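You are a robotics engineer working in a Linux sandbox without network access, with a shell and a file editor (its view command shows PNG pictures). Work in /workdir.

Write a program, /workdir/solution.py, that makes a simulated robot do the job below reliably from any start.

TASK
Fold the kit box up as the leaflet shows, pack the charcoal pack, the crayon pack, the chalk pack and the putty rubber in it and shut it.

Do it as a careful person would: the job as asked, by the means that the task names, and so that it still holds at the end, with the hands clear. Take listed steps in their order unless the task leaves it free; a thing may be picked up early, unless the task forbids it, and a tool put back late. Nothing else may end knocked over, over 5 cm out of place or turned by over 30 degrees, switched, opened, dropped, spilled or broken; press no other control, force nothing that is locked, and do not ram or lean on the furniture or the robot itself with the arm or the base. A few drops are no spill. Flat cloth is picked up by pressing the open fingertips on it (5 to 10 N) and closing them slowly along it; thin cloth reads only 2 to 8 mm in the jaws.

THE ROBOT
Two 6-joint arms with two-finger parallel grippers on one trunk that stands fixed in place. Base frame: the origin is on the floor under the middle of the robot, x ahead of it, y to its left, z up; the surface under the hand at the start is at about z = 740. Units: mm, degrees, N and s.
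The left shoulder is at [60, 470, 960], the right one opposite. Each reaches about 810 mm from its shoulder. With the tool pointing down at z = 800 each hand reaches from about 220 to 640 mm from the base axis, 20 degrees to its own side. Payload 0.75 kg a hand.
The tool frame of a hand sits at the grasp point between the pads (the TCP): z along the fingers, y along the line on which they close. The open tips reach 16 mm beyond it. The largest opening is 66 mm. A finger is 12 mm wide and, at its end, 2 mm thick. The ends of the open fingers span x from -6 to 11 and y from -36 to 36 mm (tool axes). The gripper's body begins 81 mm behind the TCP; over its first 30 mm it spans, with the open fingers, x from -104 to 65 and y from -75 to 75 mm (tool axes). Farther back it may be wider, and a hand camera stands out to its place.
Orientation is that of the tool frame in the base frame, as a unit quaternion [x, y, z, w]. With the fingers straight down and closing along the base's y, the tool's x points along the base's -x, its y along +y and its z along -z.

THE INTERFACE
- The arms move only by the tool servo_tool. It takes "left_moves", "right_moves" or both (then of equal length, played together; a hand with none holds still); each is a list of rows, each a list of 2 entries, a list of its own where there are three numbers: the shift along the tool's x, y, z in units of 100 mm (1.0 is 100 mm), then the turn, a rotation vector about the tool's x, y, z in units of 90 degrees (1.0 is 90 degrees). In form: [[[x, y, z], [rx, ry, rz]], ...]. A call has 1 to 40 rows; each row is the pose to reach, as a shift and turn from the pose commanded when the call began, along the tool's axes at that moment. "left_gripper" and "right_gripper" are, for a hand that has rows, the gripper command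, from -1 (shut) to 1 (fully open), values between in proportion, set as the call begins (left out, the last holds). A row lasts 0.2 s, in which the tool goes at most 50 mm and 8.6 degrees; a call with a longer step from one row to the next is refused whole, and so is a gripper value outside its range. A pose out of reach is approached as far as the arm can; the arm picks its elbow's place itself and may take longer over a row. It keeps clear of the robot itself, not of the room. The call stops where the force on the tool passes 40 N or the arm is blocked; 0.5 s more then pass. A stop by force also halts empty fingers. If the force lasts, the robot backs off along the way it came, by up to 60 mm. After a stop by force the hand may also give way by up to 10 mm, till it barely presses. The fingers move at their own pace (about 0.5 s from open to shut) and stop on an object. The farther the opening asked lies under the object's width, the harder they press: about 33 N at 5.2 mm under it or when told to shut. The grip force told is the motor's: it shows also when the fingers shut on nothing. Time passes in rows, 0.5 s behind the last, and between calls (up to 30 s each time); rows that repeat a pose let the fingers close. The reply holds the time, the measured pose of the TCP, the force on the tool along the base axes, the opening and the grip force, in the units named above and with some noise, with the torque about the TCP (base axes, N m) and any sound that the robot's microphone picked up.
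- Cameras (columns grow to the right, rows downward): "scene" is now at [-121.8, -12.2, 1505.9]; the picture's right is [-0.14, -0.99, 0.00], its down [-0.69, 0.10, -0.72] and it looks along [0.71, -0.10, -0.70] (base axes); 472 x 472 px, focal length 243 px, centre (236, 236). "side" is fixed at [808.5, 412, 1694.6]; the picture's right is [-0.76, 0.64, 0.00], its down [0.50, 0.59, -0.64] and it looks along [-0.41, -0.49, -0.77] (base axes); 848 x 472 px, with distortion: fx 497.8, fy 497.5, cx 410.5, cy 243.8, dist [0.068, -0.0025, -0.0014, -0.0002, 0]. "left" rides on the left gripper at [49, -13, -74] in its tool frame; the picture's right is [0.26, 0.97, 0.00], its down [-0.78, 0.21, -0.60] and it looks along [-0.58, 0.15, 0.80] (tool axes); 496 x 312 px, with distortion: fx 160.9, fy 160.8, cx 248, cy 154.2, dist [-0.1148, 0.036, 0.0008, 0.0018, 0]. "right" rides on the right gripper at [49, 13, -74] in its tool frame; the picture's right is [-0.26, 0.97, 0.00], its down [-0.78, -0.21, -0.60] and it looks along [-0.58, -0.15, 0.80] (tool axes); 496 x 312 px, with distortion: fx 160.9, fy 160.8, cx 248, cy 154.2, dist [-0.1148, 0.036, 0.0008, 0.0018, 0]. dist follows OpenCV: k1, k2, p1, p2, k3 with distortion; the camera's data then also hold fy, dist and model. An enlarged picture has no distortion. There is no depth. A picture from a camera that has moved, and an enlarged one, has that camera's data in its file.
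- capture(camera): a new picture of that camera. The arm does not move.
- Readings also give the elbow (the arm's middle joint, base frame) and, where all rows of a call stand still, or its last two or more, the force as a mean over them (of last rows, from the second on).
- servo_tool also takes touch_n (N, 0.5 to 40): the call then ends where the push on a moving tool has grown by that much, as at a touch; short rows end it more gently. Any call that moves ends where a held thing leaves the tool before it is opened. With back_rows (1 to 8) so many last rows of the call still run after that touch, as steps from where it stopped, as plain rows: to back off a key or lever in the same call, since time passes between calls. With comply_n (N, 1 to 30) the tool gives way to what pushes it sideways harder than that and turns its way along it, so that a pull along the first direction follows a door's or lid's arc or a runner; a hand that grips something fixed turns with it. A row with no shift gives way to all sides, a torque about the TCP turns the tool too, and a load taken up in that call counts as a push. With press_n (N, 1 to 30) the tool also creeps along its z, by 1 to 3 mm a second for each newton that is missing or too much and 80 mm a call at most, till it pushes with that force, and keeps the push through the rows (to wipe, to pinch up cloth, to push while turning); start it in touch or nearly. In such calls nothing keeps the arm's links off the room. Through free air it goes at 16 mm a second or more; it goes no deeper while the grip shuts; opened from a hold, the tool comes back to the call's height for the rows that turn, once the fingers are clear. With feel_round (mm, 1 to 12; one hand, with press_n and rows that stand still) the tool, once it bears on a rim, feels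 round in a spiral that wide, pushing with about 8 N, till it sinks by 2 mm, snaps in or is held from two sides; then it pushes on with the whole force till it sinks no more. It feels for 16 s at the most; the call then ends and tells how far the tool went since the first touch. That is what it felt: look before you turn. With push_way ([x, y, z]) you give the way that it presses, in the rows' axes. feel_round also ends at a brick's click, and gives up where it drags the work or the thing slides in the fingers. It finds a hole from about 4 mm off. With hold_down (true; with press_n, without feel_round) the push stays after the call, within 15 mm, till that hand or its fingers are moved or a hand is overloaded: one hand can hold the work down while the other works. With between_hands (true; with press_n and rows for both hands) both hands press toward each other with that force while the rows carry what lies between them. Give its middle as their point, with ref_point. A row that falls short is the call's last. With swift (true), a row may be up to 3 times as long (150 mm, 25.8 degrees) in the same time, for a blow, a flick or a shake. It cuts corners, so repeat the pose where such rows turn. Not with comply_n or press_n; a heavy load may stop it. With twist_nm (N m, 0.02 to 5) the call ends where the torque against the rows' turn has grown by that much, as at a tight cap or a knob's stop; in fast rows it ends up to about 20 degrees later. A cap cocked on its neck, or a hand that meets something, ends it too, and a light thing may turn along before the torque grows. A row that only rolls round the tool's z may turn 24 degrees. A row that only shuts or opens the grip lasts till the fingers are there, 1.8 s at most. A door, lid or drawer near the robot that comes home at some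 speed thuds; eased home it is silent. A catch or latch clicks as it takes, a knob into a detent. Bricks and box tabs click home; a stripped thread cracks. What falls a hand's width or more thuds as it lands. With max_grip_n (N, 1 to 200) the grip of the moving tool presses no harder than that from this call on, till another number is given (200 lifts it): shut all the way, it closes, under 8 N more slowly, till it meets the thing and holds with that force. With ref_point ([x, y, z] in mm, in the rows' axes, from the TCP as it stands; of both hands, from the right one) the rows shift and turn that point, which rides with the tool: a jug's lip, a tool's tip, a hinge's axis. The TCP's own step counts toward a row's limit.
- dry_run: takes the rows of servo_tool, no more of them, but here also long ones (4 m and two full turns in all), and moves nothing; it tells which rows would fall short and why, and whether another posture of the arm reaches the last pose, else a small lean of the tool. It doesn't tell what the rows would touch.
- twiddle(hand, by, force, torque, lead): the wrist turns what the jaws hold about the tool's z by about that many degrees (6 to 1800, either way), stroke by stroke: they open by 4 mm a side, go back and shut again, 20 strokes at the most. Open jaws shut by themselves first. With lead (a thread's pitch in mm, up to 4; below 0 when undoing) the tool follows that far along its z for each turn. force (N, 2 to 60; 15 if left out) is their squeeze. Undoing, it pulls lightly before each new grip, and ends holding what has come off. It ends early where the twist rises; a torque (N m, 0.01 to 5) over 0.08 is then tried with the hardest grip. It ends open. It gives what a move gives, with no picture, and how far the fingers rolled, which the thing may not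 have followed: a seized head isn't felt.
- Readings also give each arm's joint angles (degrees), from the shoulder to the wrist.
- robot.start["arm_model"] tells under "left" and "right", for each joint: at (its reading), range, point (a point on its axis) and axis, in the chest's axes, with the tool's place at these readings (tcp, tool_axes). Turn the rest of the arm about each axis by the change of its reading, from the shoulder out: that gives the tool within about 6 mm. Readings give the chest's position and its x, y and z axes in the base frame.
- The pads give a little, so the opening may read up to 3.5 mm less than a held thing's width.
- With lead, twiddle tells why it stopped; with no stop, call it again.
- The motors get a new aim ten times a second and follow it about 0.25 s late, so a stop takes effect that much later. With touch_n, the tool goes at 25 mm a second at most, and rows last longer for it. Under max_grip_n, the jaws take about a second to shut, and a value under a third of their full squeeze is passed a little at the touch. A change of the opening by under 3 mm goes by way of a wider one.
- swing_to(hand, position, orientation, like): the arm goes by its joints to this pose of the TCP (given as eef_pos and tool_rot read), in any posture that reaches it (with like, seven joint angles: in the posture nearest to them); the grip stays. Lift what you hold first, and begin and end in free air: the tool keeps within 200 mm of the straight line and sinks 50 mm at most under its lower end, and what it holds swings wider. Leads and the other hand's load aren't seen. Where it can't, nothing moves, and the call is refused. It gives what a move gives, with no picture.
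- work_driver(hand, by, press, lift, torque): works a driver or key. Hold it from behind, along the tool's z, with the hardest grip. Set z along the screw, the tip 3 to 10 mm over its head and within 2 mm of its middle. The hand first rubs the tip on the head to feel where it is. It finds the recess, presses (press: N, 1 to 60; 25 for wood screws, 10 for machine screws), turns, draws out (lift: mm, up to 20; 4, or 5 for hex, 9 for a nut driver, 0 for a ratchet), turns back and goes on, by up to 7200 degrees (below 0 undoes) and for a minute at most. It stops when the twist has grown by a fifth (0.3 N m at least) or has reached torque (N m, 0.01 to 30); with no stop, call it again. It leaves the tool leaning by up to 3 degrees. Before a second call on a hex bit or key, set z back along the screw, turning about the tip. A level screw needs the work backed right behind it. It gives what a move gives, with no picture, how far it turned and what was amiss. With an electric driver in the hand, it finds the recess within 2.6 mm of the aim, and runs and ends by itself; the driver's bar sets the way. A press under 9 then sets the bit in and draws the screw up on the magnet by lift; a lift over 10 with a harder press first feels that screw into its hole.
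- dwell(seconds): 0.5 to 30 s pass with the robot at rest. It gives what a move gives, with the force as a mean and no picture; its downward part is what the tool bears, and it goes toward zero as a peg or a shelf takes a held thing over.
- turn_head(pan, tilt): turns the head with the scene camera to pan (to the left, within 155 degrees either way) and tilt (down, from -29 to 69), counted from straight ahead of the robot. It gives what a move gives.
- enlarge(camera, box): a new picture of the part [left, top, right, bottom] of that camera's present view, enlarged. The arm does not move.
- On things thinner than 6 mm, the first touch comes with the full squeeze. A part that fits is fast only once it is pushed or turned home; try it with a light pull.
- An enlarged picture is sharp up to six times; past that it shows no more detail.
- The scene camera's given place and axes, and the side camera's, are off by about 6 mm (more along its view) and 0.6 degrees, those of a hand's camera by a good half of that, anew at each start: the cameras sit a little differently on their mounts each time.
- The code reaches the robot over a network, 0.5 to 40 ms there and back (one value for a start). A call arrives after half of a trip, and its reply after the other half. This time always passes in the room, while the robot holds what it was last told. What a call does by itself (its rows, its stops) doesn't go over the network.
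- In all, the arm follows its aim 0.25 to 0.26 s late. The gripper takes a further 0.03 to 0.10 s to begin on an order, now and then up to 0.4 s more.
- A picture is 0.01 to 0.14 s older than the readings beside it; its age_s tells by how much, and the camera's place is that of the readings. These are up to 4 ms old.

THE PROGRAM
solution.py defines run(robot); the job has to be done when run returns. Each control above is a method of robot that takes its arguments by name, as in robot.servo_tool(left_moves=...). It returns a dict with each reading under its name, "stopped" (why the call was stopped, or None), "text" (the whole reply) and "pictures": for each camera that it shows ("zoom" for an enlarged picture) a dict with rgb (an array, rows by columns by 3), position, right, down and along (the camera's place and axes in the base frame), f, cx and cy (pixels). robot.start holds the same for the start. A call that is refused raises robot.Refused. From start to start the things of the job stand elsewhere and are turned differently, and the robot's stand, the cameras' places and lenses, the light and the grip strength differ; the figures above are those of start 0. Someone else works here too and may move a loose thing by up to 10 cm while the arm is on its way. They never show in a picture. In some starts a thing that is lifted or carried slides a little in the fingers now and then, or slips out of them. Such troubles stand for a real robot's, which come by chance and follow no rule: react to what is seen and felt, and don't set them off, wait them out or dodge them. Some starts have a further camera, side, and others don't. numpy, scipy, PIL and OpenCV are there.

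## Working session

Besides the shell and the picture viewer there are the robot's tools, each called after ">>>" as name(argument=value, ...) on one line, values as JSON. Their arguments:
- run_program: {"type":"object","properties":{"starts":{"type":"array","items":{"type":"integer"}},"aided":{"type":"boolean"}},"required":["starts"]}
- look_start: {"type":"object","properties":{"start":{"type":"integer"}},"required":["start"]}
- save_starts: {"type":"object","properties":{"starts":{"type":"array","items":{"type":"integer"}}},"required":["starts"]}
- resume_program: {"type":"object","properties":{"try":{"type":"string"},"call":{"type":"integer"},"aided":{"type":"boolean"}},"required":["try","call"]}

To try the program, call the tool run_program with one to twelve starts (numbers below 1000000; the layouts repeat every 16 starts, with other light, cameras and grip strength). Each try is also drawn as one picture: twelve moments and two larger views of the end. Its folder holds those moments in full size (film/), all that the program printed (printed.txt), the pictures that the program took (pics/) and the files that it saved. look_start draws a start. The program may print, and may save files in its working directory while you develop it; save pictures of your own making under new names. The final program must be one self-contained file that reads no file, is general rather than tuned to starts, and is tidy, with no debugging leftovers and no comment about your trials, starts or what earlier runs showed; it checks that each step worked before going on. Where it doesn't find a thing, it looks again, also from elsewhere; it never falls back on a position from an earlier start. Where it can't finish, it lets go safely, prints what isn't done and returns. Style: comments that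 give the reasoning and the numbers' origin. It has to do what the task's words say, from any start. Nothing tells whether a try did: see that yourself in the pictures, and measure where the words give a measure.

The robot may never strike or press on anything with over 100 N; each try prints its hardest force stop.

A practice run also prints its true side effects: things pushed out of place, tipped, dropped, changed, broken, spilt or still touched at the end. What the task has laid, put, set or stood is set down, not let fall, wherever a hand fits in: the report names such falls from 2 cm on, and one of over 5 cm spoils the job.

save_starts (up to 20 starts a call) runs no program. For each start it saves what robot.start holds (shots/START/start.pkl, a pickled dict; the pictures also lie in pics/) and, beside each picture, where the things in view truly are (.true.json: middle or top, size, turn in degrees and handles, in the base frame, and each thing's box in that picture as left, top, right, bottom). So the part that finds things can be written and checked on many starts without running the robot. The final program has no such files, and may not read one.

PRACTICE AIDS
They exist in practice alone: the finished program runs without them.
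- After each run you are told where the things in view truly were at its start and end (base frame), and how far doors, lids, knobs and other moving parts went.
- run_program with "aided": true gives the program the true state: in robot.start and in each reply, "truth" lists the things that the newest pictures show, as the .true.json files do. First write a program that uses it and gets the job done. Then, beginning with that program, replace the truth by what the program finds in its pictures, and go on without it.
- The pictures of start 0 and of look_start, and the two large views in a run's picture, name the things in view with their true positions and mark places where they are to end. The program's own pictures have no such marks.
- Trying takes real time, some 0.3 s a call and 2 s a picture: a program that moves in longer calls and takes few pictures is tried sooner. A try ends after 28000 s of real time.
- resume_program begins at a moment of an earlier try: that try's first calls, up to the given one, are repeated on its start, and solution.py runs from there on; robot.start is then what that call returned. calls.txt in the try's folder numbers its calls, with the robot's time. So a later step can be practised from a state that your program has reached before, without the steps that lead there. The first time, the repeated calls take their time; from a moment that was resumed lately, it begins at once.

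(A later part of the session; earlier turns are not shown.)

```bash
cd /workdir && cat src/d_move.py src/d2_look.py
```

```text
# ---------------------------------------------------------------------------------------------------- moving
OPEN = 66.
# A true pose of the TCP, with the force that the hand is to exert there.
Pose = namedtuple('Pose', 'p R push', defaults=[np.zeros(3)])


def tip_at(point, R, y=0., push=(0., 0., 0.)):
    """The pose that brings a fingertip (see fingertip) to a point."""
    return Pose(point - R @ fingertip(y), R, np.array(push, float))


def shifted(pose, by):
    """The pose moved by a vector, exerting no force."""
    return Pose(pose.p + by, pose.R)


def backed(pose):
    """The pose from which a hand comes down on the work and to which it withdraws: its tips clear the 53 mm walls."""
    return shifted(pose, 70 * UP - 15 * pose.R[:, 2])


def between(a, b, share):
    return Pose(a.p + share * (b.p - a.p), a.R @ turn(share * turn_of(a.R.T @ b.R)), a.push + share * (b.push - a.push))


def in_rows(start, way, shift, rotation):
    """Fills in a way (lists of one pose a hand) so that no row shifts or turns more than this, or adds over 6 N."""
    rows = [start]
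    for station in way:
        pairs = list(zip(rows[-1], station))
        count = int(np.ceil(max(max(1, np.linalg.norm(b.p - a.p) / shift, np.linalg.norm(b.push - a.push) / 6,
                                    np.linalg.norm(turn_of(a.R.T @ b.R)) / rotation) for a, b in pairs)))
        rows += [[between(a, b, (i + 1) / count) for a, b in pairs] for i in range(count)]
    return rows[1:]


class Hand:
    """One arm: what is read of it, where it is meant to be, and the command that brings it there."""

    def __init__(self, name, known):
        self.name, self.side, self.known = name, 1 if name == 'left' else -1, known
        self.opening = OPEN
        self.play = np.zeros(6)          # which side of its friction band each joint was last driven to, -1 to 1

    def note(self, reply):
        self.read = arm_joints(self.side, np.array(reply[self.name + '_eef_pos'], float),
                               Rotation.from_quat(reply[self.name + '_tool_rot']).as_matrix())[0]
        self.width = reply[self.name + '_width']
        self.force = np.array(reply[self.name + '_ft_force'], float)

    @property
    def zero(self):
        return self.known.state[ARM_AT[self.name]:][:6]

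    @property
    def now(self):
        return Pose(*arm_chain(self.side, true_joints(self.side, self.read, self.zero))[:2])

    def restart(self):
        """Takes the arm's command to be where it stands, as at the start or after a stop."""
        self.aim, self.joints, self.play = self.now, self.read, np.zeros(6)
        self.sent = Pose(*arm_chain(self.side, self.read - joint_load(self.side, self.read)[0])[:2])
        self.adrift = True

    def command(self, pose):
        """The command for a true pose, ahead of it by what gravity, friction and the push take off the soft joints."""
        q = arm_joints(self.side, pose.p, pose.R)[0]
        _, _, axes, at = arm_chain(self.side, q)
        sag, friction = joint_load(self.side, q)
        q = q - self.zero - FLEX * sag
        self.play = np.clip(self.play + (q - self.joints) / .15, -1, 1)
        self.aim, self.joints = pose, q
        torque = np.sum(axes * np.cross(pose.p - at, pose.push), 1) / 1000
        return Pose(*arm_chain(self.side, q - sag + self.play * friction + torque / STIFFNESS)[:2])

    def margin(self, pose):
        return arm_joints(self.side, pose.p, pose.R)[1]

    def spheres(self, pose=None, opening=None):
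        pose = pose or self.now
        return hand_spheres(self.side, pose.p, pose.R, self.opening if opening is None else opening)


class Rig:
    """Both arms, and what they must keep clear of."""

    def __init__(self, robot):
        self.robot, self.known = robot, Estimate()
        self.hands = Hand('left', self.known), Hand('right', self.known)
        self.leaflet = None              # a point of its foot, and the way from there into it
        self.box_found = False
        for hand in self.hands:
            hand.note(robot.start)
            hand.restart()

    def call(self, control, **arguments):
        reply = getattr(self.robot, control)(**arguments)
        if 'left_eef_pos' in reply:
            for hand in self.hands:
                hand.note(reply)
        return reply

    def other(self, hand):
        return self.hands[hand is self.hands[0]]

    def move(self, hand, way, opening=None, step=20., **options):
        """Moves a hand along straight lines through the poses, by step mm a row, and returns the last reply."""
        if opening is not None:
            hand.opening = opening
            options[hand.name + '_gripper'] = float(np.clip(2 * opening / OPEN - 1, -1, 1))
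        return self.move_together([hand], [[pose] for pose in way], step, **options)

    def move_together(self, hands, way, step=20., go_on=3, **options):
        """Like move, but each station of the way holds a pose for each of the hands."""
        poses = in_rows([hand.aim for hand in hands], way, step, 7.5)
        for i, hand in enumerate(hands):
            if min(hand.margin(row[i]) for row in poses) < min(-2, hand.margin(hand.aim) - 1):
                raise Trouble('a pose is out of reach')
        commands = in_rows([hand.sent for hand in hands], [[hand.command(pose) for hand, pose in zip(hands, row)]
                                                           for row in poses], 49, 8.5)     # the limits for a row
        for first in range(0, len(commands), 40):
            part = commands[first:first + 40]
            for i, hand in enumerate(hands):
                p, R, _ = hand.sent
                options[hand.name + '_moves'] = [
                    [((row[i].p - p) @ R / 100).tolist(), (turn_of(R.T @ row[i].R) / 90).tolist()] for row in part]
            reply = self.call('servo_tool', **options)
            for hand, pose in zip(hands, part[-1]):
                hand.sent = pose
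            if reply['stopped'] or 'as far as the arm can' in reply['text']:
                for hand in self.hands:
                    hand.restart()
                # Card that touches both fingers in passing counts as a held thing to the robot.
                if 'left the tool' in str(reply['stopped']) and go_on:
                    done = np.argmin([np.linalg.norm(row[0].p - hands[0].aim.p) for row in poses])
                    return self.move_together(hands, poses[done:], step, go_on - 1, **options)
                raise Trouble(reply['stopped'] or 'a pose was not reached')
        return reply

    def grip(self, hand, opening, force=200):
        return self.move(hand, [hand.aim] * 4, opening, max_grip_n=force)

    def wait(self, seconds):
        return self.call('dwell', seconds=float(seconds))

    def room(self, spheres, box=None, touched=()):
        """Least gap from a hand to the table, the robot's plate, the leaflet and the card that it is not to touch."""
        centres, radii = spheres
        fingers = 2 * len(FINGER)
        # The plate that carries the arms ends at x = 185 and z = 838; a command lies up to 10 mm beside the hand, 30 below it.
        gaps = [np.min(centres[fingers:, 2] - radii[fingers:]) - TABLE,
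                np.min(np.maximum(centres[:, 0] - 195, centres[:, 2] - 868) - radii)]
        if self.box_found:
            card = (box or self.known.box).gaps(spheres)
            card[[NAMES.index(name) for name in touched], :fingers] = np.inf
            gaps.append(np.min(card))
        if self.leaflet is not None:
            # It is 420 mm wide and 300 mm high, and leans back by about a quarter of its height.
            foot, into = self.leaflet
            off = centres - foot
            gaps.append(np.min(np.max([.25 * off[:, 2] - off @ into, off[:, 2] - 300,
                                       np.abs(off @ np.cross(UP, into)) - 220], 0) - radii))
        return min(gaps)

    def clearance(self, hand, pose, opening=None):
        """Least gap from a hand at this pose to anything, the other arm included."""
        spheres = hand.spheres(pose, opening)
        return min(self.room(spheres), gap_between(spheres, self.other(hand).spheres()))

    def clearances(self, hand, pose, opening):
        """Gaps to the things, to the other arm, and from the fingertips to 14 mm over the table."""
        spheres = hand.spheres(pose, opening)
        return np.array([self.room(spheres), gap_between(spheres, self.other(hand).spheres()), pose.p[2] - TABLE - 30])

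    def route(self, hand, goal, height):
        """Poses to the goal, evenly by the joints, at this height over the table at least."""
        stations = [hand.aim] + [shifted(pose, max(0, TABLE + height - pose.p[2]) * UP) for pose in (hand.aim, goal)]
        joints = [arm_joints(hand.side, pose.p, pose.R)[0] for pose in stations + [goal]]
        for q in joints[1:3]:
            q[2] = max(q[2], 36)         # a raised pose may be out of reach; the elbow stays bent all the same
            q[:] = np.clip(q, *JOINT_RANGE.T)
        poses = []
        for a, b in zip(joints, joints[1:]):
            fine = [Pose(*arm_chain(hand.side, a + (b - a) * k)[:2]) for k in np.linspace(0, 1, 9)]
            count = int(np.ceil(8 * max(max(np.linalg.norm(d.p - c.p) / 42, np.linalg.norm(turn_of(c.R.T @ d.R)) / 7.4)
                                        for c, d in zip(fine, fine[1:])) - .05))
            poses += [Pose(*arm_chain(hand.side, a + (b - a) * (i + 1) / count)[:2]) for i in range(count)]
        return poses[:-1] + [goal]

    def travel(self, hand, goal, opening=None, height=0):
        """Goes through free air to a pose, by the lowest way that is clear."""
        wide = max(hand.opening, opening or 0)
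        ends = np.array([self.clearances(hand, pose, wide) for pose in (hand.aim, goal)])
        if ends[1, 1] < 0:
            raise NoWay('the other hand is in the way')
        need = np.minimum(ends.min(0), 20) - 3
        for over in (height, 130, 190, 260, 330):
            poses = self.route(hand, goal, max(over, height))
            if all(np.all(self.clearances(hand, pose, wide) >= need) for pose in poses):
                break
        else:
            raise NoWay('no clear way for the %s hand' % hand.name)
        self.move(hand, poses, opening, step=45)
        if hand.adrift and self.clearance(hand, goal) > 40 and goal.p[2] > TABLE + 100:
            self.anchor(hand)

    def anchor(self, hand):
        """Rows are relative to the last command, so an unknown one is replaced here by an absolute one."""
        try:
            self.call('swing_to', hand=hand.name, position=hand.sent.p.tolist(),
                      orientation=Rotation.from_matrix(hand.sent.R).as_quat().tolist(),
                      like=np.insert(hand.read, 2, 0).tolist())
            hand.adrift = False
        except self.robot.Refused:
            pass

    def park(self, hand):
        """Beside the table's middle and high up, where the hand hides nothing from the scene camera."""
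        goal = Pose(np.array([280., 520. * hand.side, 1020.]), tool_frame(-UP, np.array([0., 1., 0.])))
        if hand.adrift or np.linalg.norm(hand.aim.p - goal.p) > 20:
            self.travel(hand, goal)


# ---------------------------------------------------------------------------------------------------- looking
class Watcher(Rig):
    """Keeps the estimate of the box and of the arms' calibration up to date."""

    def __init__(self, robot):
        super().__init__(robot)
        self.dice = np.random.default_rng(0)
        self.last_view = {hand.name: self.view_of(hand.name, robot.start['pictures'][hand.name]) for hand in self.hands}

    def view_of(self, camera, picture):
        spheres = [np.concatenate(part) for part in zip(*(hand.spheres() for hand in self.hands))]
        return View(camera, picture, None if camera == 'scene' else self.hands[camera == 'right'].read, spheres)

    def picture(self, camera):
        self.last_view[camera] = self.view_of(camera, self.call('capture', camera=camera)['pictures'][camera])
        return self.last_view[camera]

    def close_up(self, points):
        """An enlarged scene picture of the part that holds these points."""
        whole = self.last_view['scene']
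        pixels = whole.pixels(whole.pose(self.known.state), points)
        half = min(np.ptp(pixels, axis=0).max() / 2 + 6, whole.size.min() / 2)
        middle = np.clip((pixels.min(0) + pixels.max(0)) / 2, half, whole.size - half)
        reply = self.call('enlarge', camera='scene', box=[int(n) for n in np.r_[middle - half, middle + half]])
        return self.view_of('scene', reply['pictures']['zoom'])

    def viewpoints(self, hand, targets, count):
        """Poses, drawn at random, from which the hand's camera looks at one of the targets."""
        view = self.last_view[hand.name]
        p, R = arm_chain(hand.side, view.joints)[:2]
        eye, axes = (view.told[0] - p) @ R, R.T @ view.told[1]
        poses = []
        for _ in range(40 * count):
            R = turn(np.r_[self.dice.normal(0, 17, 2), 0]) @ about_z(self.dice.uniform(0, 360)) @ about_y(170)
            # The fingers fill the picture's lower middle, so the target is put above them.
            sight = axes @ unit([self.dice.uniform(-.3, .3), -.15, 1]) * self.dice.uniform(190, 290)
            pose = Pose(targets[self.dice.integers(len(targets))] - R @ (eye + sight), R)
            if pose.p[2] > TABLE + 85 and hand.margin(pose) > 6 and self.clearance(hand, pose) > 45:
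                poses.append(pose)
                if len(poses) == count:
                    break
        return poses

    def survey(self, hand, targets, count):
        """Takes hand camera pictures from where they tell most about what is not known yet."""
        information, views = np.linalg.inv(self.known.cov), []
        options = []
        for pose in self.viewpoints(hand, targets, 14 + 4 * count):
            joints = arm_joints(hand.side, pose.p, pose.R)[0]
            view = self.last_view[hand.name].moved(joints - hand.zero, [np.concatenate(part) for part in zip(
                hand.spheres(pose), self.other(hand).spheres())])
            options.append((pose, joints, self.known.promise(view)))
        while options and len(views) < count:
            worth = [np.linalg.slogdet(information + gain)[1] - np.abs(joints - hand.joints).max() / 150
                     for _, joints, gain in options]
            pose, _, gain = options.pop(int(np.argmax(worth)))
            information = information + gain
            self.travel(hand, pose, height=85)
            views.append(self.picture(hand.name))
        return views

    def update(self, views, reaches):
        """Corrects the estimate by the views, if most of the outline against the table is where the fit puts it."""
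        state, cov, outlines = self.known.fit(views, reaches)
        wanted, fitting = (sum(len(pair[i]) for pair in outlines) for i in (0, 1))
        if fitting < max(30, .35 * wanted):
            return False
        self.known.state, self.known.cov = state, cov
        return True

    def overview(self):
        """Finds the box anywhere on the table, with the arms out of the way."""
        for hand in self.hands:
            self.park(hand)
        for tilt in (55, 45, 65):
            self.call('turn_head', pan=0, tilt=tilt)
            view = self.picture('scene')
            pose, box = view.pose(self.known.state), self.known.box
            yaws = box.yaw + np.arange(-48, 49, 3) if self.box_found else np.arange(-180, 180, 3)
            cover, place = find_box(view, pose, box, yaws)
            if cover > .6:
                self.known.place_box(*place)
                self.box_found = True
                self.leaflet = self.leaflet or find_leaflet(view, pose)
                return view
        raise Trouble('the box is not to be seen')

    def calibrate(self):
        """The flat blank is a known pattern: views of it give the joints' zeros and the cameras' places."""
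        self.overview()
        box = self.known.box
        views = [self.close_up(box.edges()[0])]
        for hand in self.hands:
            views += self.survey(hand, [box.at(u, v) for u in (-70, 70) for v in (-120, 0, 150, 300)], 6)
            self.park(hand)
        if not self.update(views, (40, 30, 20, 12, 8, 5, 3)):
            raise Trouble('the pictures do not fit the blank')
```

```bash
cd /workdir && cat src/e_job.py src/f_fold.py
```

```text
# ---------------------------------------------------------------------------------------------------- folding
CARD_TOP = 2 * HALF
HOLD = 18.                                           # N with which one hand holds the card down for the other
SLACK = 54.                                          # opening of a hand that folds with one finger
# A way for one hand to do something: poses to be checked, each with the box as it will be then, and their maker.
Plan = namedtuple('Plan', 'hand stations opening cost make', defaults=[None])


def held_for(angle):
    """A crease that is held for 8 s springs back to 0.63 of the angle, less 5 degrees."""
    return (angle + 5) / .63


def rest_after(held):
    return .63 * held - 5


def leaning(hand, point, leans, swings=(0,), headings=(0, 90, 180, 270)):
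    """Orientations that lean toward the hand's shoulder or swing from there, each with a small cost."""
    for lean, swing, heading in product(leans, swings, headings):
        if lean or not swing:
            away = about_z(swing) @ unit((point - shoulder(hand.side)) * [1, 1, 0])
            yield tool_frame(away * sind(lean) - UP * cosd(lean), np.cross(UP, away)) @ about_z(heading), lean / 15


def shut_tip(point, R, push=(0., 0., 0.)):
    """The pose that brings the lowest corner of the shut fingers' end (11 by 4 mm) down on a point."""
    return tip_at(point + (5.5 * abs(R[2, 0]) + 2 * abs(R[2, 1])) * UP, R, 0, push)


def against(point, normal, R, y=0., force=0., clear=0.):
    """The pose in which the foremost corner of a fingertip (or of both, if y is 0) pushes a point along the normal."""
    lead = 2 * abs(normal @ R[:, 1]) if y == 0 else 2 * max(0, np.sign(y) * normal @ R[:, 1])
    return tip_at(point - (5.5 * abs(normal @ R[:, 0]) + lead + clear) * normal, R, y, force * normal)


def tilted(toward, tilt, flip):
    """Fingers that point down and by this angle toward a level direction, and close along it."""
    return tool_frame(toward * sind(tilt) - UP * cosd(tilt), flip * (toward * cosd(tilt) + UP * sind(tilt)))


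def along_table(rows, stage):
    """The values at a fractional row number."""
    return [np.interp(stage, range(len(rows)), column) for column in zip(*rows)]


class Handler(Watcher):
    """Chooses hands and postures, and has one hand hold the box while the other works on it."""

    def ranked(self, plans, touched):
        """The plans within reach as (worth, plan, spheres), those with most room to joint limits and things first."""
        found = []
        for plan in plans:
            if all(plan.hand.margin(pose) > 0 for pose, _ in plan.stations):
                joints = np.array([arm_joints(plan.hand.side, pose.p, pose.R)[0] for pose, _ in plan.stations])
                spheres = [plan.hand.spheres(pose, plan.opening) for pose, _ in plan.stations]
                room = min(self.room(each, box, touched) for each, (_, box) in zip(spheres, plan.stations))
                if room > -4 and np.all(np.abs(np.diff(joints, axis=0)) < 120):      # no joint passes its end between them
                    margin = min(plan.hand.margin(pose) for pose, _ in plan.stations)
                    found.append((min(margin, 10) + min(room, 15) - plan.cost, plan, spheres))
        return sorted(found, key=lambda entry: -entry[0])

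    def best(self, plans, touched=()):
        for _, plan, _ in self.ranked(plans, touched):
            return plan
        raise Trouble('no hand can get there')

    def best_pair(self, strokes, touched, holds, pressed):
        """The stroke for one hand and the hold for the other that have most room, also to each other."""
        strokes, holds, best = self.ranked(strokes, touched), self.ranked(holds, pressed), (-np.inf,)
        for (worth, stroke, spheres), (more, hold, fixed) in product(strokes, holds):
            if hold.hand is not stroke.hand and worth + more + 20 > best[0]:
                gap = min(gap_between(each, fixed[0]) for each in spheres)
                if gap > 2 and worth + more + min(gap, 20) > best[0]:
                    best = worth + more + min(gap, 20), stroke, hold
        if len(best) == 1:
            raise Trouble('the two hands cannot get there together')
        return best[1:]

    def holds(self, panel, spots, boxes):
        """Ways to press a shut hand on a panel at one of the spots (u, v, cost), while the box passes these states."""
        for hand, (u, v, cost) in product(self.hands, spots):
            point = boxes[0].on(panel, u, v, HALF)
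            for R, more in leaning(hand, point, (0, 20, 35, 45), (0, 35, -35)):
                yield Plan(hand, [(shut_tip(point, R), box) for box in boxes], 0, cost + more)

    def make_room(self, plan):
        """Parks the other hand unless it is well clear of a plan for one hand."""
        other = self.other(plan.hand)
        poses = [pose for pose, _ in plan.stations]
        if min(gap_between(plan.hand.spheres(pose), other.spheres()) for pose in poses + [backed(poses[0])]) < 90:
            self.park(other)

    def bring(self, goals):
        """Takes hands to their goals (hand, pose, opening) in the order that is free, or else parks one first."""
        waiting = list(goals)
        for attempt in range(6):
            for goal in waiting:
                try:
                    self.travel(*goal)
                except NoWay:
                    continue
                waiting = [other for other in waiting if other is not goal]
                break
            else:
                in_the_way = self.other(waiting[attempt % len(waiting)][0])
                self.park(in_the_way)
                waiting = [goal for goal in goals if goal[0] is in_the_way or any(goal is other for other in waiting)]
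            if not waiting:
                return
        raise NoWay("the hands are in each other's way")

    def held_move(self, hand, hold, way, opening=None, step=10., **options):
        """Moves a hand while the other presses on the card and takes up most of the sideways push."""
        if opening is not None:
            hand.opening = opening
            options[hand.name + '_gripper'] = float(np.clip(2 * opening / OPEN - 1, -1, 1))
        return self.move_together([hand, self.other(hand)], [
            [pose, hold._replace(push=-HOLD * UP - .6 * pose.push * [1, 1, 0])] for pose in way], step, **options)

    def take_places(self, stroke, hold, first):
        """Brings the holding hand down on the card and the other to the first pose of its stroke."""
        spot = hold.stations[0][0]
        self.bring([(hold.hand, backed(spot), 0), (stroke.hand, backed(first), stroke.opening)])
        self.move_together([stroke.hand, hold.hand], [[shifted(first, 8 * UP), shifted(spot, 8 * UP)], [first, spot]], 18)
        self.held_move(stroke.hand, spot, [first])
        return spot

    def let_go(self):
        self.move_together(self.hands, [[shifted(hand.aim, 0) for hand in self.hands],
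                                        [backed(hand.aim) for hand in self.hands]], 25)

    def drag(self, x, y, yaw):
        """Slides the box to a place under one shut hand at each end; fingers hold better on card than card on table."""
        box = self.known.box
        goal = Box(x, y, box.yaw + wrap(yaw - box.yaw), box.angles)
        stages = [Box(*(box.origin + (goal.origin - box.origin) * k)[:2], box.yaw + (goal.yaw - box.yaw) * k, box.angles)
                  for k in np.linspace(0, 1, 4)]
        ways = []
        for hand in self.hands:
            at_front = hand.side * box.way(0, -1)[1] > 0
            plans = [Plan(hand, [(shut_tip(b.at(u, v, CARD_TOP), about_z(b.yaw - stages[1].yaw) @ R), b) for b in stages],
                          0, cost + abs(u) / 25 + (v in (-60, 200)))
                     for u, v in product((-50, 0, 50), (-130, -60) if at_front else (200, 300))
                     for R, cost in leaning(hand, stages[1].at(u, v), (0, 15, 30))]
            ways.append([pose for pose, _ in self.best(plans, NAMES).stations])
        self.bring([(hand, backed(way[0]), 0) for hand, way in zip(self.hands, ways)])
        way = list(zip(*ways))
        self.move_together(self.hands, [[shifted(pose, 8 * UP) for pose in way[0]], way[0]], step=15)
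        pulls = [unit(b.p - a.p + 1e-6) * min(1, np.linalg.norm(b.p - a.p) / 10) for a, b in zip(way[0], way[-1])]
        self.move_together(self.hands, [[pose._replace(push=-15 * UP) for pose in way[0]]] + [
            [pose._replace(push=6 * pull - 15 * UP) for pose, pull in zip(row, pulls)] for row in way], step=14)
        self.let_go()
        self.known.place_box(*goal.origin[:2], goal.yaw, 15)


WIDTH = {'side+': 53, 'side-': 53, 'wing+': 45, 'wing-': 45, 'flap': 45, 'inner': 52}      # from crease to free edge
TILT = 27.
PRESS = 25.
# A crease is stiff for its first 15 degrees and then gives way at a steady torque, so of several creases in a row
# only the most loaded one bends.  The tables give angles of the front wall, its top and the inner wall.
FRONT = 'front', 'top', 'inner'
LIFT = [(0, 1, 4), (10, 5, 9), (25, 8, 13), (50, 7, 12), (82, 5, 10)]       # with the edge on one finger's pad
# Between the open fingers; with how far from its crease the inner wall is touched, and the tilt of the tool.
ROLL = [(42, 1, 7, 25, 50), (66, 3, 8, 27, 48), (91, 5, 10, 30, 45), (91, 45, 12, 32, 38), (91, 92, 14, 35, 22),
        (91, 95, 38, 37, 12), (91, 92, 62, 38, 4), (90, 90, 90, 38, 0)]


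class Folder(Handler):

    def spots(self, name):
        """Places along a crease at which to take its panel, with their costs."""
        reach = 0 if name == 'inner' else 60 if 'side' in name else 30
        return [(spot, abs(spot) / 15) for spot in range(-reach, reach + 1, 30)]

    def plan_crack(self, box, name):
        hinge, out, _ = box.crease(name)
        span = WIDTH[name] + 10

        def maker(spot, flip, lean):
            def pose(tilt, inward=0., down=0., shove=0.):
                """The tool is tilted about the inner fingertip, which stands 11 mm inside the crease."""
                tip = hinge + spot * np.cross(UP, out) - (11 + inward) * out + (HALF + 5.5 * abs(sind(lean))) * UP
                return tip_at(tip, tilted(out, tilt, flip) @ about_y(lean), -flip * span / 2, -down * UP - shove * out)
            return pose

        return self.best([Plan(hand, [(make(0, -7), box), (make(TILT), box)], span, abs(lean) / 6 + cost, make)
                          for hand, (spot, cost), flip, lean in product(self.hands, self.spots(name), (1, -1), (0, 12, -12))
                          for make in [maker(spot, flip, lean)]], NAMES)

    def crack(self, name):
        """Gives a flat panel a first bend, after which its edge stays high enough for a fingertip to get under it.

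        One fingertip presses the card down beside the crease, the other is closed on the cut edge and takes it up by
        friction as the tool tilts.  The edge slips at about 1.5 degrees for each newton on it, and 30 degrees are
        needed.  So the hand also shoves the box along the table: then the friction of the arm's joints cannot take
        the force off the edge.
        """
        box = self.known.box
        plan = self.plan_crack(box, name)
        hand, pose, span, out = plan.hand, plan.make, plan.opening, box.crease(name)[1]
        level = -np.degrees(np.arcsin(CARD_TOP / span))              # one tip on the card, the other on the table
        start, seat = (shifted(pose(level - 2, inward), span * sind(2) * UP) for inward in (-7, 0))
        self.make_room(plan)
        self.bring([(hand, backed(start), span)])
        # The outer tip first runs along the table against the edge, which puts the inner one right whatever the error.
        self.move(hand, [shifted(start, 7 * UP), start], step=14)
        self.move(hand, [start._replace(push=-2 * UP), seat._replace(push=-2 * UP - 3 * out)], step=4)
        self.move(hand, [pose(level - 1, 0, 4, 3), pose(level - 1, 0, PRESS, 6)])
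        down = PRESS + np.clip(PRESS - 1 - hand.force[2], 0, 12)     # a stretched arm loses much of it to friction
        # The load passes to the inner tip while the fingers close slowly, so that the outer one bites low on the edge.
        self.move(hand, [pose(tilt, 0, down, 8) for tilt in np.linspace(level - .7, level + 2, 6)], span - 18, max_grip_n=4)
        tilts = np.r_[level + 2:3:.7, 3:TILT:1.4, [TILT] * 8]
        way = [pose(tilt, tilt / 5, down, 10) for tilt in tilts]
        self.move(hand, way[:8], span - 22, max_grip_n=15)
        self.move(hand, way[8:])
        self.trace(hand, 'tilted', name, True)
        slipped = hand.width < WIDTH[name] - 10
        self.move(hand, [shifted(hand.now, 0)._replace(push=-5 * UP)])
        self.move(hand, [shifted(hand.aim, 0), shifted(hand.aim, 12 * UP)], span, max_grip_n=200)
        self.move(hand, [backed(hand.aim)])
        self.known.set_crease(name, 2 if slipped else 11, 4)
        self.known.place_box(*(box.origin - 10 * out)[:2], box.yaw, 7)
        return hand

    def plan_sweep(self, box, name, held):
        (hinge, out, _), parent = box.crease(name), PANELS[name][0]

        def maker(spot, flip, lean, tilt):
            R = tilted(-out, tilt, -flip) @ about_y(lean)
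            face = out * sind(tilt + 4) + UP * cosd(tilt + 4)            # the pad leans out by 4 degrees

            def pose(angle, along=0., across=0.):
                """The fingertip reaches 13 mm past the edge, and pushes along the panel and across it."""
                e, n = out * cosd(angle) + UP * sind(angle), UP * cosd(angle) - out * sind(angle)
                tip = hinge + spot * np.cross(UP, out) + WIDTH[name] * e - HALF * n - 13 * (face if angle < 86 - tilt else e)
                tip[2] = max(tip[2], TABLE)
                return tip_at(tip + 5.5 * abs(sind(lean)) * (face if angle < 90 else -n), R, flip * SLACK / 2,
                              across * n - along * e)
            return pose

        stages = [(angle, box.but({name: angle})) for angle in (40, 75, 110, held)]
        strokes = [Plan(hand, [(shifted(make(box.angles[name]), 10 * out), box)] + [(make(angle), b) for angle, b in stages],
                        SLACK, abs(lean) / 10 + cost + (14 - tilt) / 5, make)
                   for hand, (spot, cost), flip, lean, tilt
                   in product(self.hands, self.spots(name), (1, -1), (0, 20, -20, 35, -35), (7, 14))
                   for make in [maker(spot, flip, lean, tilt)]]
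        # The other hand presses on the neighbouring panel, clear of where this one comes down.
        (u, v), (du, dv) = PANELS[name][1:3]
        spots = [(u - far * du + aside * dv, v - far * dv + aside * du, far / 30 + abs(aside) / 15)
                 for far, aside in product((75, 110, 140), (0, 30, -30, 60, -60))]
        return self.best_pair(strokes, [n for n in NAMES if hangs_on(n, name)] + [parent],
                              self.holds(parent, spots, [box] + [b for _, b in stages]), [parent])

    def sweep(self, name, wanted):
        """Bends a panel on over with the pad of one finger, so far that it springs back to the wanted angle."""
        box, held = self.known.box, held_for(wanted) + 4             # the fingers and the box give way by 4 degrees
        stroke, hold = self.plan_sweep(box, name, held)
        hand, pose, out, start = stroke.hand, stroke.make, box.crease(name)[1], box.angles[name]
        spot = self.take_places(stroke, hold, shifted(stroke.stations[0][0], UP))
        arc = np.linspace(start, held, int((held - start) / 8) + 2)
        force = 14.
        self.held_move(hand, spot, [pose(angle, 5 * (angle < 55), min(2 + (angle - start) / 7, force)) for angle in arc], step=8)
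        for _ in range(4):
            miss = (pose(held).p - hand.now.p) @ (UP * cosd(held) - out * sind(held))
            force = np.clip(force + miss, 0, 22)
            self.held_move(hand, spot, [pose(held, 0, force)] * 7)
        self.trace(hand, 'held %.0f by %.1f N' % (held, force), name, True)
        self.held_move(hand, spot, [pose(angle) for angle in np.linspace(held, wanted - 15, 7)], step=14)
        self.let_go()
        self.known.set_crease(name, wanted, 12)
        for ear in CREASES:
            if PANELS[ear][0] == name:           # their feet were pressed on the front and back walls
                self.known.set_crease(ear, -10, 15)
        self.known.place_box(*self.known.state[BOX_AT:CREASE_AT], 5)
        return hand

    def plan_ear(self, box, name, held):
        hinge, out, inward = box.crease(name)
        rise, start = np.cross(out, inward) * np.sign(np.cross(out, inward)[2]), box.angles[name]

        def maker(swings, lean, flip):
            def pose(angle, force=0., clear=0.):
                """A high push would tip the side wall in, and the ear's foot would catch in the next crease."""
                e, n = out * cosd(angle) + inward * sind(angle), inward * cosd(angle) - out * sind(angle)
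                swing, far = np.interp(angle, (25, 100), swings), np.interp(angle, (25, 70), (52, 46))
                R = tilted(-out * cosd(swing) - unit(inward * [1, 1, 0]) * sind(swing), lean, flip)
                return against(hinge - 17 * rise + far * e - HALF * n, n, R, 0, force, clear)
            return pose

        stages = [(angle, box.but({name: angle})) for angle in (25, 60, 100, held)]
        strokes = [Plan(hand, [(make(start, 0, 18), box)] + [(make(angle), b) for angle, b in stages], 0,
                        (first + 40) / 4 + abs(last - 20) / 10 + (lean - 33) / 5, make)
                   for hand, first, last, lean, flip in product(self.hands, (-40, -25, -10, 5), (0, 20), (33, 42), (1, -1))
                   for make in [maker((first, last), lean, flip)]]
        strokes = [plan for plan in strokes if self.room(plan.hand.spheres(plan.stations[0][0], 0), box, ['front', 'back']) > 2]
        end = np.sign(PANELS[name][1][1])
        spots = [(u, -end * v, abs(u) / 30 + v / 30) for u, v in product((0, 40, -40), (0, 30, 55))]
        return self.best_pair(strokes, [name, PANELS[name][0], 'base', 'front', 'back'],
                              self.holds('base', spots, [b for _, b in stages[-2:]]), ['base'])

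    def fold_ear(self, name, wanted):
        """Pushes an ear round its upright crease with the shut fingers, tips first."""
        box, held = self.known.box, held_for(wanted)
        stroke, hold = self.plan_ear(box, name, held)
        hand, pose, start = stroke.hand, stroke.make, box.angles[name]
        spot = self.take_places(stroke, hold, stroke.stations[0][0])
        force = 5.
        self.held_move(hand, spot, [pose(angle, force * (angle - start) / (held - start))
                                    for angle in np.linspace(start, held, int((held - start) / 8) + 2)])
        for _ in range(4):
            miss = (pose(held).p - hand.now.p) @ pose(held, 1).push
            force = np.clip(force + miss, -4, 14)
            self.held_move(hand, spot, [pose(held, force)] * 7)
        self.trace(hand, 'held %.0f by %.1f N' % (held, force), [name, PANELS[name][0]], True)
        self.held_move(hand, spot, [pose(angle) for angle in np.linspace(held, wanted - 25, 6)], step=14)
        self.let_go()
        self.known.set_crease(name, wanted, 10)
        self.known.place_box(*self.known.state[BOX_AT:CREASE_AT], 4)
        return hand

    def plan_square(self, box):
        def plans(name):
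            hinge, out, _ = box.crease(name)
            away = (WIDTH[name] * max(cosd(box.angles[name]), 0) + 14) * out
            for hand, v, tilt, flip, lean in product(self.hands, (0, 50, -50), (0, 12), (1, -1), (0, 20, -20)):
                # The finger's back slopes by 22 degrees, and meets the wall's top edge 15 mm over the tip.
                point = hinge + v * np.cross(UP, out) + 38 * UP + (15 * sind(22 - tilt) - 5) * out
                pose = against(point, -out, tilted(-out, tilt, flip) @ about_y(lean))
                yield Plan(hand, [(pose, box), (shifted(pose, away), box)], 0, abs(v) / 30 + abs(lean) / 10)

        return self.best_pair(plans('side+'), NAMES, plans('side-'), NAMES)

    def square_sides(self):
        """Pushes both sides upright at once.  A crease has some 8 degrees of play, which folding the ears takes up
        outward; then the ears stand too high for the front to be rolled over them."""
        plans = self.plan_square(self.known.box)
        hands, (inner, outer) = [plan.hand for plan in plans], zip(*([pose for pose, _ in plan.stations] for plan in plans))
        self.bring([(hand, backed(pose), 0) for hand, pose in zip(hands, outer)])
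        self.move_together(hands, [outer], 18)
        self.move_together(hands, [inner] * 4, 6)
        for hand in hands: self.trace(hand, 'squared', ['side+', 'side-'], True)
        self.move_together(hands, [outer, [backed(pose) for pose in outer]])
        self.known.place_box(*self.known.state[BOX_AT:CREASE_AT], 5)

    def plan_raise(self, box):
        inward = box.way(0, 1)
        pad = UP * sind(41) - inward * cosd(41)                          # up along the lower finger's pad

        def maker(u, flip, lean):
            def lift(stage, along=0., across=0.):
                """Pose with the inner wall's edge on the lower finger's pad, and the box as it is then."""
                b = box.but(dict(zip(FRONT, along_table(LIFT, stage))))
                edge, (_, to_crease, normal) = b.on('inner', u, -213, -HALF), b.frames['inner'][0].T
                tip = edge + 14 * to_crease if to_crease[2] < -pad[2] else edge - min(14, (edge[2] - TABLE - 1) / pad[2]) * pad
                return tip_at(tip + 5.5 * abs(sind(lean)) * pad, tilted(inward, 45, flip) @ about_y(lean), -flip * SLACK / 2,
                              along * to_crease + across * normal), b
            return lift

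        strokes = [Plan(hand, [(shifted(lift(0)[0], -12 * inward), box), lift(2), lift(4)], SLACK, abs(lean) / 6 + abs(u) / 15, lift)
                   for hand, u, flip, lean in product(self.hands, (0, 15, -15), (1, -1), (0, 12, -12))
                   for lift in [maker(u, flip, lean)]]
        spots = [(u, v, abs(u) / 30 + v / 30) for u, v in product((0, 40, -40), (0, 30, 55))]
        return self.best_pair(strokes, NAMES, self.holds('base', spots, [b for _, b in strokes[0].stations]), ['base'])

    def raise_front(self):
        """Lifts the front wall by the inner wall's edge, so far that both fingers can then get behind it."""
        box = self.known.box
        stroke, hold = self.plan_raise(box)
        hand, lift, inward = stroke.hand, stroke.make, box.way(0, 1)
        spot = self.take_places(stroke, hold, stroke.stations[0][0])
        names = ['front', 'top', 'inner', 'front ear+', 'front ear-', 'side+', 'side-']
        self.held_move(hand, spot, [lift(0, 3)[0]] + [lift(k, 3 * (k < 1.5), 1 + 1.5 * k)[0] for k in np.linspace(0, 2, 9)], step=6)
        self.trace(hand, 'lift 2', names, True)
        self.held_move(hand, spot, [lift(k, 0, 1 + 1.5 * k)[0] for k in np.r_[2:4:.25, [4] * 20]])
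        self.trace(hand, 'lift 4', names, True)
        self.held_move(hand, spot, [lift(3)[0], lift(2.6)[0], shifted(lift(2.6)[0], -50 * inward)], step=20)
        self.let_go()
        for name, angle in zip(FRONT, ROLL[0]):
            self.known.set_crease(name, angle, 8)
        self.known.place_box(*self.known.state[BOX_AT:CREASE_AT], 5)
        return hand

    def plan_roll(self, box):
        inward = box.way(0, 1)

        def maker(u, flip, lean):
            def roll(stage, force=0.):
                """Pose, box and opening with the upper tip on the inner wall and the lower behind the front wall."""
                *angles, far, tilt = along_table(ROLL, stage)
                b = box.but(dict(zip(FRONT, angles)))
                point, normal = b.on('inner', u, -161.4 - far, -HALF), b.frames['inner'][0][:, 2]
                opening = 47 if stage <= 4 else (point - b.on('front', u, -140, -HALF)) @ inward / cosd(tilt)
                return against(point, normal, tilted(inward, tilt, flip) @ about_y(lean), flip * opening / 2, force), b, opening
            return roll

        strokes = [Plan(hand, [(shifted(roll(0)[0], -30 * inward), box)] + [roll(stage)[:2] for stage in (1, 2, 4, 7)],
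                        47, abs(lean) / 6 + abs(u) / 15, roll)
                   for hand, u, flip, lean in product(self.hands, (0, 20, -20), (1, -1), (0, 15, -15))
                   for roll in [maker(u, flip, lean)]]
        spots = [(u, v, abs(u) / 30 + v / 30) for u, v in product((0, 40, -40), (0, 30, 55))]
        return self.best_pair(strokes, NAMES, self.holds('base', spots, [b for _, b in strokes[0].stations]), ['base'])

    def roll_front(self):
        """Raises the front wall, and rolls its top and the inner wall over the ears till the tabs are home."""
        box = self.known.box
        stroke, hold = self.plan_roll(box)
        hand, roll = stroke.hand, stroke.make
        spot = self.take_places(stroke, hold, stroke.stations[0][0])
        names = ['front', 'top', 'inner']
        stages = 0, 4, 4.5, 5
        for last, stage in zip(stages, stages[1:]):
            way = [roll(k, np.interp(k, (0, 2, 3, 4, 5, 7), (0, 4, 7, 7, 5, 0)))[0] for k in np.linspace(last, stage, 4 if last else 17)]
            self.held_move(hand, spot, way[bool(last):], roll(stage)[2], step=10, max_grip_n=20)
        self.trace(hand, 'rolled', names, True)
        self.spot = tuple(spot)
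        self.mark('rolled')
```

```bash
cd /workdir && cat tools/dev.py tools/offline.py tools/feas.py tools/mock2.py tools/load.py tools/tr.sh tools/mont.py
```

```text
# ---- development only
import pickle, time, os
np.set_printoptions(precision=1, suppress=True, linewidth=200)
TRUE_NAMES = {'side+': 'right side', 'side-': 'left side', 'front ear+': 'right front ear', 'front ear-': 'left front ear',
              'back ear+': 'right back ear', 'back ear-': 'left back ear', 'front': 'front wall', 'top': 'wall top',
              'inner': 'inner wall', 'back': 'back wall', 'lid': 'lid', 'wing+': 'right lid wing', 'wing-': 'left lid wing', 'flap': 'lid flap'}
BASE = Job if 'Job' in globals() else Folder


class Dev(BASE):
    def __init__(s, robot, resume=None):
        s.n = 0; s.truth = {}; s.t = 0; s.marks = {}; s.log = []
        if resume:
            run, mark = resume
            import glob
            d = pickle.load(open(glob.glob(f'/workdir/runs/{run}_*/marks.pkl')[0] if '_' not in run else f'/workdir/runs/{run}/marks.pkl', 'rb'))
            s.marks = {k: v for k, v in d.items() if k <= mark}; st = pickle.loads(d[mark])
            s.robot = robot; s.known = Estimate(); s.known.__dict__.update(st.pop('known'))
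            s.hands = Hand('left', s.known), Hand('right', s.known)
            for h, v in zip(s.hands, st.pop('hands')):
                h.__dict__.update(v); h.aim = Pose(*h.aim); h.sent = Pose(*h.sent)
            s.last_view = {}
            for k, v in st.pop('last_view').items():
                s.last_view[k] = View.__new__(View); s.last_view[k].__dict__.update(v)
            s.__dict__.update(st); s.n = mark
        else:
            super().__init__(robot); s.take(robot.start)
        s.t0 = time.time()

    def mark(s, text=''):
        st = {k: v for k, v in s.__dict__.items() if k not in ('robot', 'marks', 'log', 't0')}
        st['known'] = dict(s.known.__dict__, built=(None, None))
        st['hands'] = [{k: tuple(v) if k in ('aim', 'sent') else v for k, v in h.__dict__.items() if k != 'known'} for h in s.hands]
        st['last_view'] = {k: {a: b for a, b in v.__dict__.items() if a not in ('rgb', 'warmth', 'green', 'light')} for k, v in s.last_view.items()}
        s.marks[s.n] = pickle.dumps(st); pickle.dump(s.marks, open('marks.pkl', 'wb')); pickle.dump(s.log, open('log.pkl', 'wb'))
        print(f'== MARK {s.n} t={s.t:.0f} real={time.time()-s.t0:.0f} {text}')

    def take(s, r):
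        s.t = r.get('t', s.t); s.grasp = {k: r.get(k + '_grasp_force', getattr(s, 'grasp', {}).get(k)) for k in ('left', 'right')}
        for t in r.get('truth') or []: s.truth[t['name']] = dict(t, n=s.n)
        extra = [l for l in r['text'].split('\n') if not l.startswith(('t:', 'left_', 'right_', 'chest', 'head', 'stops so')) and 'joints allow' not in l and l.strip()]
        if extra and s.n and not r.get('pictures') and not r.get('stopped'): print('TEXT', s.n, extra)
        if 'left_eef_pos' in r and s.n:
            for h in s.hands: s.log.append((s.n, h.side, h.read, tuple(getattr(s, 'sending', {}).get(h.name, h.sent)), h.force, r[h.name + '_moment'], h.aim.push))
        if r.get('stopped'): print('STOP', s.n, r['stopped'])

    def call(s, control, **kw):
        s.n += 1; s.sending = {}
        for h in s.hands:
            if control == 'servo_tool' and h.name + '_moves' in kw:
                t, w = kw[h.name + '_moves'][-1]; s.sending[h.name] = (h.sent.p + h.sent.R @ t * 100, h.sent.R @ turn(np.array(w) * 90))
        try: r = super().call(control, **kw)
        except s.robot.Refused as e:
            print('REFUSED', s.n, control, str(e)[:150]); raise
        s.take(r); return r

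    def view_of(s, camera, picture):
        v = super().view_of(camera, picture); v.n = s.n; v.source = picture; return v

    def update(s, views, reaches):
        rec = dict(n=s.n, state=s.known.state.copy(), cov=s.known.cov.copy(), reaches=reaches, truth=dict(s.truth),
                   views=[(v.camera, v.source, v.joints, v.spheres) for v in views])
        ok = super().update(views, reaches)
        rec['after'] = s.known.state.copy(); pickle.dump(rec, open(f'look{s.n:04d}.pkl', 'wb'))
        s.compare('update %s' % ok, views[0].n); return ok

    def true_angle(s, name):
        t = s.truth.get('kit box ' + TRUE_NAMES[name]); return t and (t['now'], t['n'])

    def compare(s, text, since=0):
        b = s.known.box; t = s.truth.get('kit box'); out = f'[{s.n}] {text} box {b.origin[:2]} {b.yaw:.1f}'
        if t: out += f" true {t['centre'][:2]} {t['yaw']} tilt {t['tilt']}"
        for k in CREASES:
            a = s.true_angle(k); a = a[0] if a and a[1] >= since else None
            if abs(b.angles[k]) > 1.5 and a is not None or (a is not None and abs(a) > 1.5): out += f' | {k} {b.angles[k]:.0f}/{a:.0f}'
        print(out)

    def peek(s, point, half=90, cam='side'):
        if cam == 'side' and not hasattr(s, 'side'):
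            s.side = None
        c = s.side if cam == 'side' and s.side else None
        if c is None: return s.close_up(np.array([point - half, point + half]))
        d = point - c['position']; z = d @ c['along']; u = c['cx'] + c['f'] * (d @ c['right']) / z; v = c['cy'] + c['f'] * (d @ c['down']) / z
        k = c['f'] * half / z; H, W = c['shape']
        s.call('enlarge', camera='side', box=[int(max(0, u - k * W / H)), int(max(0, v - k)), int(min(W, u + k * W / H)), int(min(H, v + k))])

    def zoom(s, hand, point, half=16):
        pic = s.call('capture', camera=hand.name)['pictures'][hand.name]
        v = s.view_of(hand.name, pic); eye, axes = v.pose(s.known.state)
        uv = cv2.projectPoints(((point - eye) @ axes)[None], np.zeros(3), np.zeros(3), np.array([[pic['f'], 0, pic['cx']], [0, pic['fy'], pic['cy']], [0, 0, 1]]), np.array(pic['dist'], float))[0].ravel()
        k = pic['f'] * half / ((point - eye) @ axes[:, 2])
        s.call('enlarge', camera=hand.name, box=[int(np.clip(x, 0, m)) for x, m in zip(np.r_[uv - [1.6 * k, k], uv + [1.6 * k, k]], (496, 312) * 2)])

    def trace(s, hand, text, name=None, picture=False):
        b = s.known.box; now = hand.now; extra = ''
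        if picture or PEEK:
            s.peek(now.p)
            for k in ([name] if isinstance(name, str) else name or []):
                a = s.true_angle(k); extra += f' {k}={a[0]:.1f}' if a and a[1] == s.n else f' {k}=?'
            t = s.truth.get('kit box')
            if t and t['n'] == s.n: extra += f" box {t['centre']} {t['yaw']} {t['tilt']}"
        print(f'[{s.n}] {hand.name[0]} {text}: err', (now.p - hand.aim.p) @ b.axes, 'F', hand.force @ b.axes, f'w {hand.width} g {s.grasp[hand.name]}' + extra)

    def sync_truth(s, *names):
        for k in names:
            a = s.true_angle(k)
            if a: s.known.set_crease(k, a[0], 3)

PEEK = False
def begin(robot, resume=None):
    d = Dev(robot, resume)
    c = robot.start.get('pictures', {}).get('side')
    if c and not resume: d.side = dict({k: np.array(v) for k, v in c.items() if k != 'rgb'}, shape=c['rgb'].shape[:2])
    return d


def quiet(f):
    """keeps the reply short: the print-out goes to a file"""
    def run(robot):
        import sys, traceback
        out = sys.stdout; sys.stdout = open('trace.txt', 'w', buffering=1)
        try: f(robot)
        except BaseException:
            tb = traceback.format_exc(); print(tb); sys.stdout = out; print(tb[-100:])
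        sys.stdout = out
    return run
exec(open('/workdir/tools/load.py').read())
class Fake:
    class Refused(Exception): pass
    def __init__(s,n): s.start=pickle.load(open(f'/workdir/shots/{n}/start.pkl','rb'))
def planner(n=4,leaflet=True):
    J=(Job if 'Job' in globals() else Folder)(Fake(n)); J.box_found=True
    if leaflet:
        T=truth_of(n); L=[t for k,t in T.items() if 'leaflet' in k or 'sheet' in k or 'instr' in k]
        J.leaf=L
    return J
def put(J,x,y,yaw,angles):
    J.known.place_box(x,y,yaw)
    for k in CREASES: J.known.set_crease(k,angles.get(k,0))
    return J.known.box
def resumed(run,mark,n=4):
    J=planner(n); d=pickle.load(open(glob.glob(f'/workdir/runs/{run}_*/marks.pkl')[0],'rb')); st=pickle.loads(d[mark])
    J.known.__dict__.update(st['known'])
    for h,v in zip(J.hands,st['hands']):
        h.__dict__.update(v); h.aim=Pose(*h.aim); h.sent=Pose(*h.sent)
    J.leaflet=st['leaflet']; return J
exec(open('/workdir/tools/offline.py').read())
import sys
J=planner(4)
S=[('side-',85),('side+',85),('front ear-',85),('back ear-',85),('front ear+',85),('back ear+',85),('inner',90),('wing-',95),('flap',98),('wing+',95)]
last={}
orig=J.ranked
def rk(plans,touched):
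    r=orig(plans,touched); last.setdefault('w',[]).append(r[0][0] if r else None)
    if not r: raise Trouble('x')
    return r
J.ranked=rk
def feas(place):
    A={}; out=[]
    for name,w in S:
        last.clear()
        try:
            if 'ear' in name: J.plan_ear(put(J,*place,A),name,143)
            else:
                J.plan_crack(put(J,*place,A),name)
                b=put(J,*place,dict(A,**{name:11}))
                if name=='inner': J.plan_front(b)
                else: J.plan_sweep(b,name,held_for(w)+7)
            out.append('%3.0f'%min(last['w']))
        except Trouble as e: out.append({1:' c-',2:' s-',3:' h-'}[len(last['w'])] if last['w'][-1] is None else ' p-')
        A[name]=w
        if 'side' in name: A.update({'front ear'+name[-1]:-10,'back ear'+name[-1]:-10})
        if name=='inner': A.update(front=90,top=90)
    return ' '.join(out)
if __name__=='__main__':
    print(' '*16,' '.join(n.replace('front ','f').replace('back ','b').replace('ear','e').replace('side','s').replace('wing','w')[:3].rjust(3) for n,_ in S))
    for place in eval(sys.argv[1]):
        t=time.time(); print(str(place).ljust(16),feas(place),'%.0fs'%(time.time()-t),flush=True)
"""kinematic stand-in with a flat-shaded rendering: catches crashes before a real try"""
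import sys, pickle, json, glob, runpy, numpy as np, cv2, os
from scipy.spatial.transform import Rotation as Rot
G={}; exec(open('/workdir/solution.py').read(),G)
class Refused(Exception): pass
class Mock:
    Refused=Refused
    def __init__(s,n):
        s.start=pickle.load(open(f'/workdir/shots/{n}/start.pkl','rb')); s.t=0; s.st={}; s.mount={}; s.calls=0
        T={t['name']:t for f in glob.glob(f'/workdir/shots/{n}/pics/*.true.json') for t in json.load(open(f))['things']}
        s.box=G['Box'](*T['kit box']['centre'][:2],T['kit box']['yaw'],{}); s.follow=None
        for h,side in (('left',1),('right',-1)):
            p,R=np.array(s.start[h+'_eef_pos']),Rot.from_quat(s.start[h+'_tool_rot']).as_matrix(); q=G['arm_joints'](side,p,R)[0]
            cp,cR=G['arm_chain'](side,q-G['joint_load'](side,q)[0])[:2]; s.st[h]=dict(p=cp,R=cR,w=66.,qm=q,side=side)
            c=s.start['pictures'][h]; s.mount[h]=((np.array(c['position'])-p)@R,R.T@np.column_stack([c['right'],c['down'],c['along']]))
    def upd(s,h):
        a=s.st[h]; q,m=G['arm_joints'](a['side'],a['p'],a['R'])
        if m<-4: print('!! limit',h,q,m)
        sag,f=G['joint_load'](a['side'],q); a['qm']=np.clip(a['qm'],q+sag-f,q+sag+f)
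    def pose(s,h): return G['arm_chain'](s.st[h]['side'],s.st[h]['qm'])[:2]
    def reply(s):
        s.calls+=1; r=dict(s.start); r['t']=s.t; r['text']=''; r['pictures']={}
        for h,a in s.st.items():
            p,R=s.pose(h); low=min((p+R@np.array([2.5,k*a['w']/2,16]))[2] for k in (-1,1)); d=max(0,743-low)
            r[h+'_eef_pos']=(p+[0,0,d]).tolist(); r[h+'_tool_rot']=Rot.from_matrix(R).as_quat().tolist(); r[h+'_width']=a['w']; r[h+'_ft_force']=[0,0,d]
        return r
    def swing_to(s,hand,position,orientation,like=None):
        a=s.st[hand]; a['p']=np.array(position); a['R']=Rot.from_quat(orientation).as_matrix(); s.upd(hand); s.t+=1; return s.reply()
    def servo_tool(s,**kw):
        for h,a in s.st.items():
            if h+'_moves' not in kw: continue
            p0,R0=a['p'],a['R']; assert 1<=len(kw[h+'_moves'])<=40
            for t,w in kw[h+'_moves']:
                p=p0+R0@np.array(t)*100; R=R0@Rot.from_rotvec(np.array(w)*np.pi/2).as_matrix()
                if np.linalg.norm(p-a['p'])>50 or np.degrees(Rot.from_matrix(a['R'].T@R).magnitude())>8.6: raise Refused('row too long')
                a['p'],a['R']=p,R; s.upd(h)
            if h+'_gripper' in kw: a['w']=(kw[h+'_gripper']+1)*33
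            n=len(kw[h+'_moves'])
        s.t+=.5+.2*n; return s.reply()
    def draw(s,c):
        import gc
        if s.follow is None: s.follow=[o for o in gc.get_objects() if isinstance(o,G['Rig'])][0]
        box=s.follow.known.box if s.follow.box_found and s.calls>12 else s.box
        H,W=c['rgb'].shape[:2]; im=np.zeros((H,W,3),np.uint8); im[:]=(90,110,135); A=np.column_stack([c['right'],c['down'],c['along']])
        uv=np.stack(np.meshgrid(np.arange(W)+.5,np.arange(H)+.5),-1).reshape(-1,2); rays=np.c_[(uv-[c['cx'],c['cy']])/c['f'],np.ones(len(uv))]@A.T
        im.reshape(-1,3)[np.isfinite(box.first_hit(np.array(c['position']),rays))]=(170,135,95)
        return dict({k:v for k,v in c.items() if k not in('dist','fy')},rgb=im)
    def capture(s,camera):
        r=s.reply(); c=dict(s.start['pictures'][camera])
        if camera in s.st:
            p,R=s.pose(camera); A=R@s.mount[camera][1]; c.update(position=p+R@s.mount[camera][0],right=A[:,0],down=A[:,1],along=A[:,2])
        r['pictures']={camera:s.draw(c)}; return r
    def enlarge(s,camera,box):
        r=s.reply(); c=dict(s.start['pictures'][camera]); k=c['rgb'].shape[1]/(box[2]-box[0])
        c.update(f=c['f']*k,cx=(c['cx']-box[0])*k,cy=(c['cy']-box[1])*k); r['pictures']={'zoom':s.draw(c)}; return r
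    def dwell(s,seconds): s.t+=seconds; return s.reply()
    def turn_head(s,pan,tilt): return s.reply()
if __name__=='__main__':
    os.makedirs('/tmp/mock',exist_ok=True); os.chdir('/tmp/mock')
    m=Mock(int(sys.argv[1])); G['run'](m); print('mock ok, t=',m.t,'calls',m.calls)
import glob
SRC=''.join(open(f).read() for f in [f'/workdir/src/{n}.py' for n in 'a_geom b_card c_see c2_find d_move d2_look'.split()]+sorted(glob.glob('/workdir/src/[e-z]_*.py')))
exec(SRC)
import pickle, json, time
np.set_printoptions(precision=1,suppress=True,linewidth=200)
def truth_of(n):
    T={}
    for f in glob.glob(f'/workdir/shots/{n}/pics/*.true.json'):
        for t in json.load(open(f))['things']: T[t['name']]=t
    return T
#!/bin/bash
# short trace of a run: tr.sh NNN [tail lines] [start]
f=$(ls /workdir/runs/$1_start${3:-*}/trace.txt | head -1)
sed 's/front ear/fe/g; s/back ear/be/g; s/side/s/g; s/  */ /g; s/\[ /[/g; s/\.0\b//g; s/ true / T/; s/ tilt 0//' $f | grep -v '^ *File\|^ *~\|^ *\^' | tail -${2:-60} | cut -c1-${W:-210}
import sys
from PIL import Image, ImageDraw
def mont(files,out,cols=3,w=560):
    ims=[Image.open(f).convert('RGB') for f in files]
    ims=[im.resize((w,int(im.height*w/im.width)),Image.LANCZOS) for im in ims]
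    h=max(im.height for im in ims); rows=(len(ims)+cols-1)//cols
    W=Image.new('RGB',(w*cols,h*rows))
    for i,im in enumerate(ims):
        ImageDraw.Draw(im).text((3,3),files[i].split('/')[-1][:-4],fill=(255,255,0)); W.paste(im,((i%cols)*w,(i//cols)*h))
    W.save(out)
if __name__=='__main__':
    mont(sys.argv[3:],'/workdir/pics/m.png',int(sys.argv[1]),int(sys.argv[2]))
```

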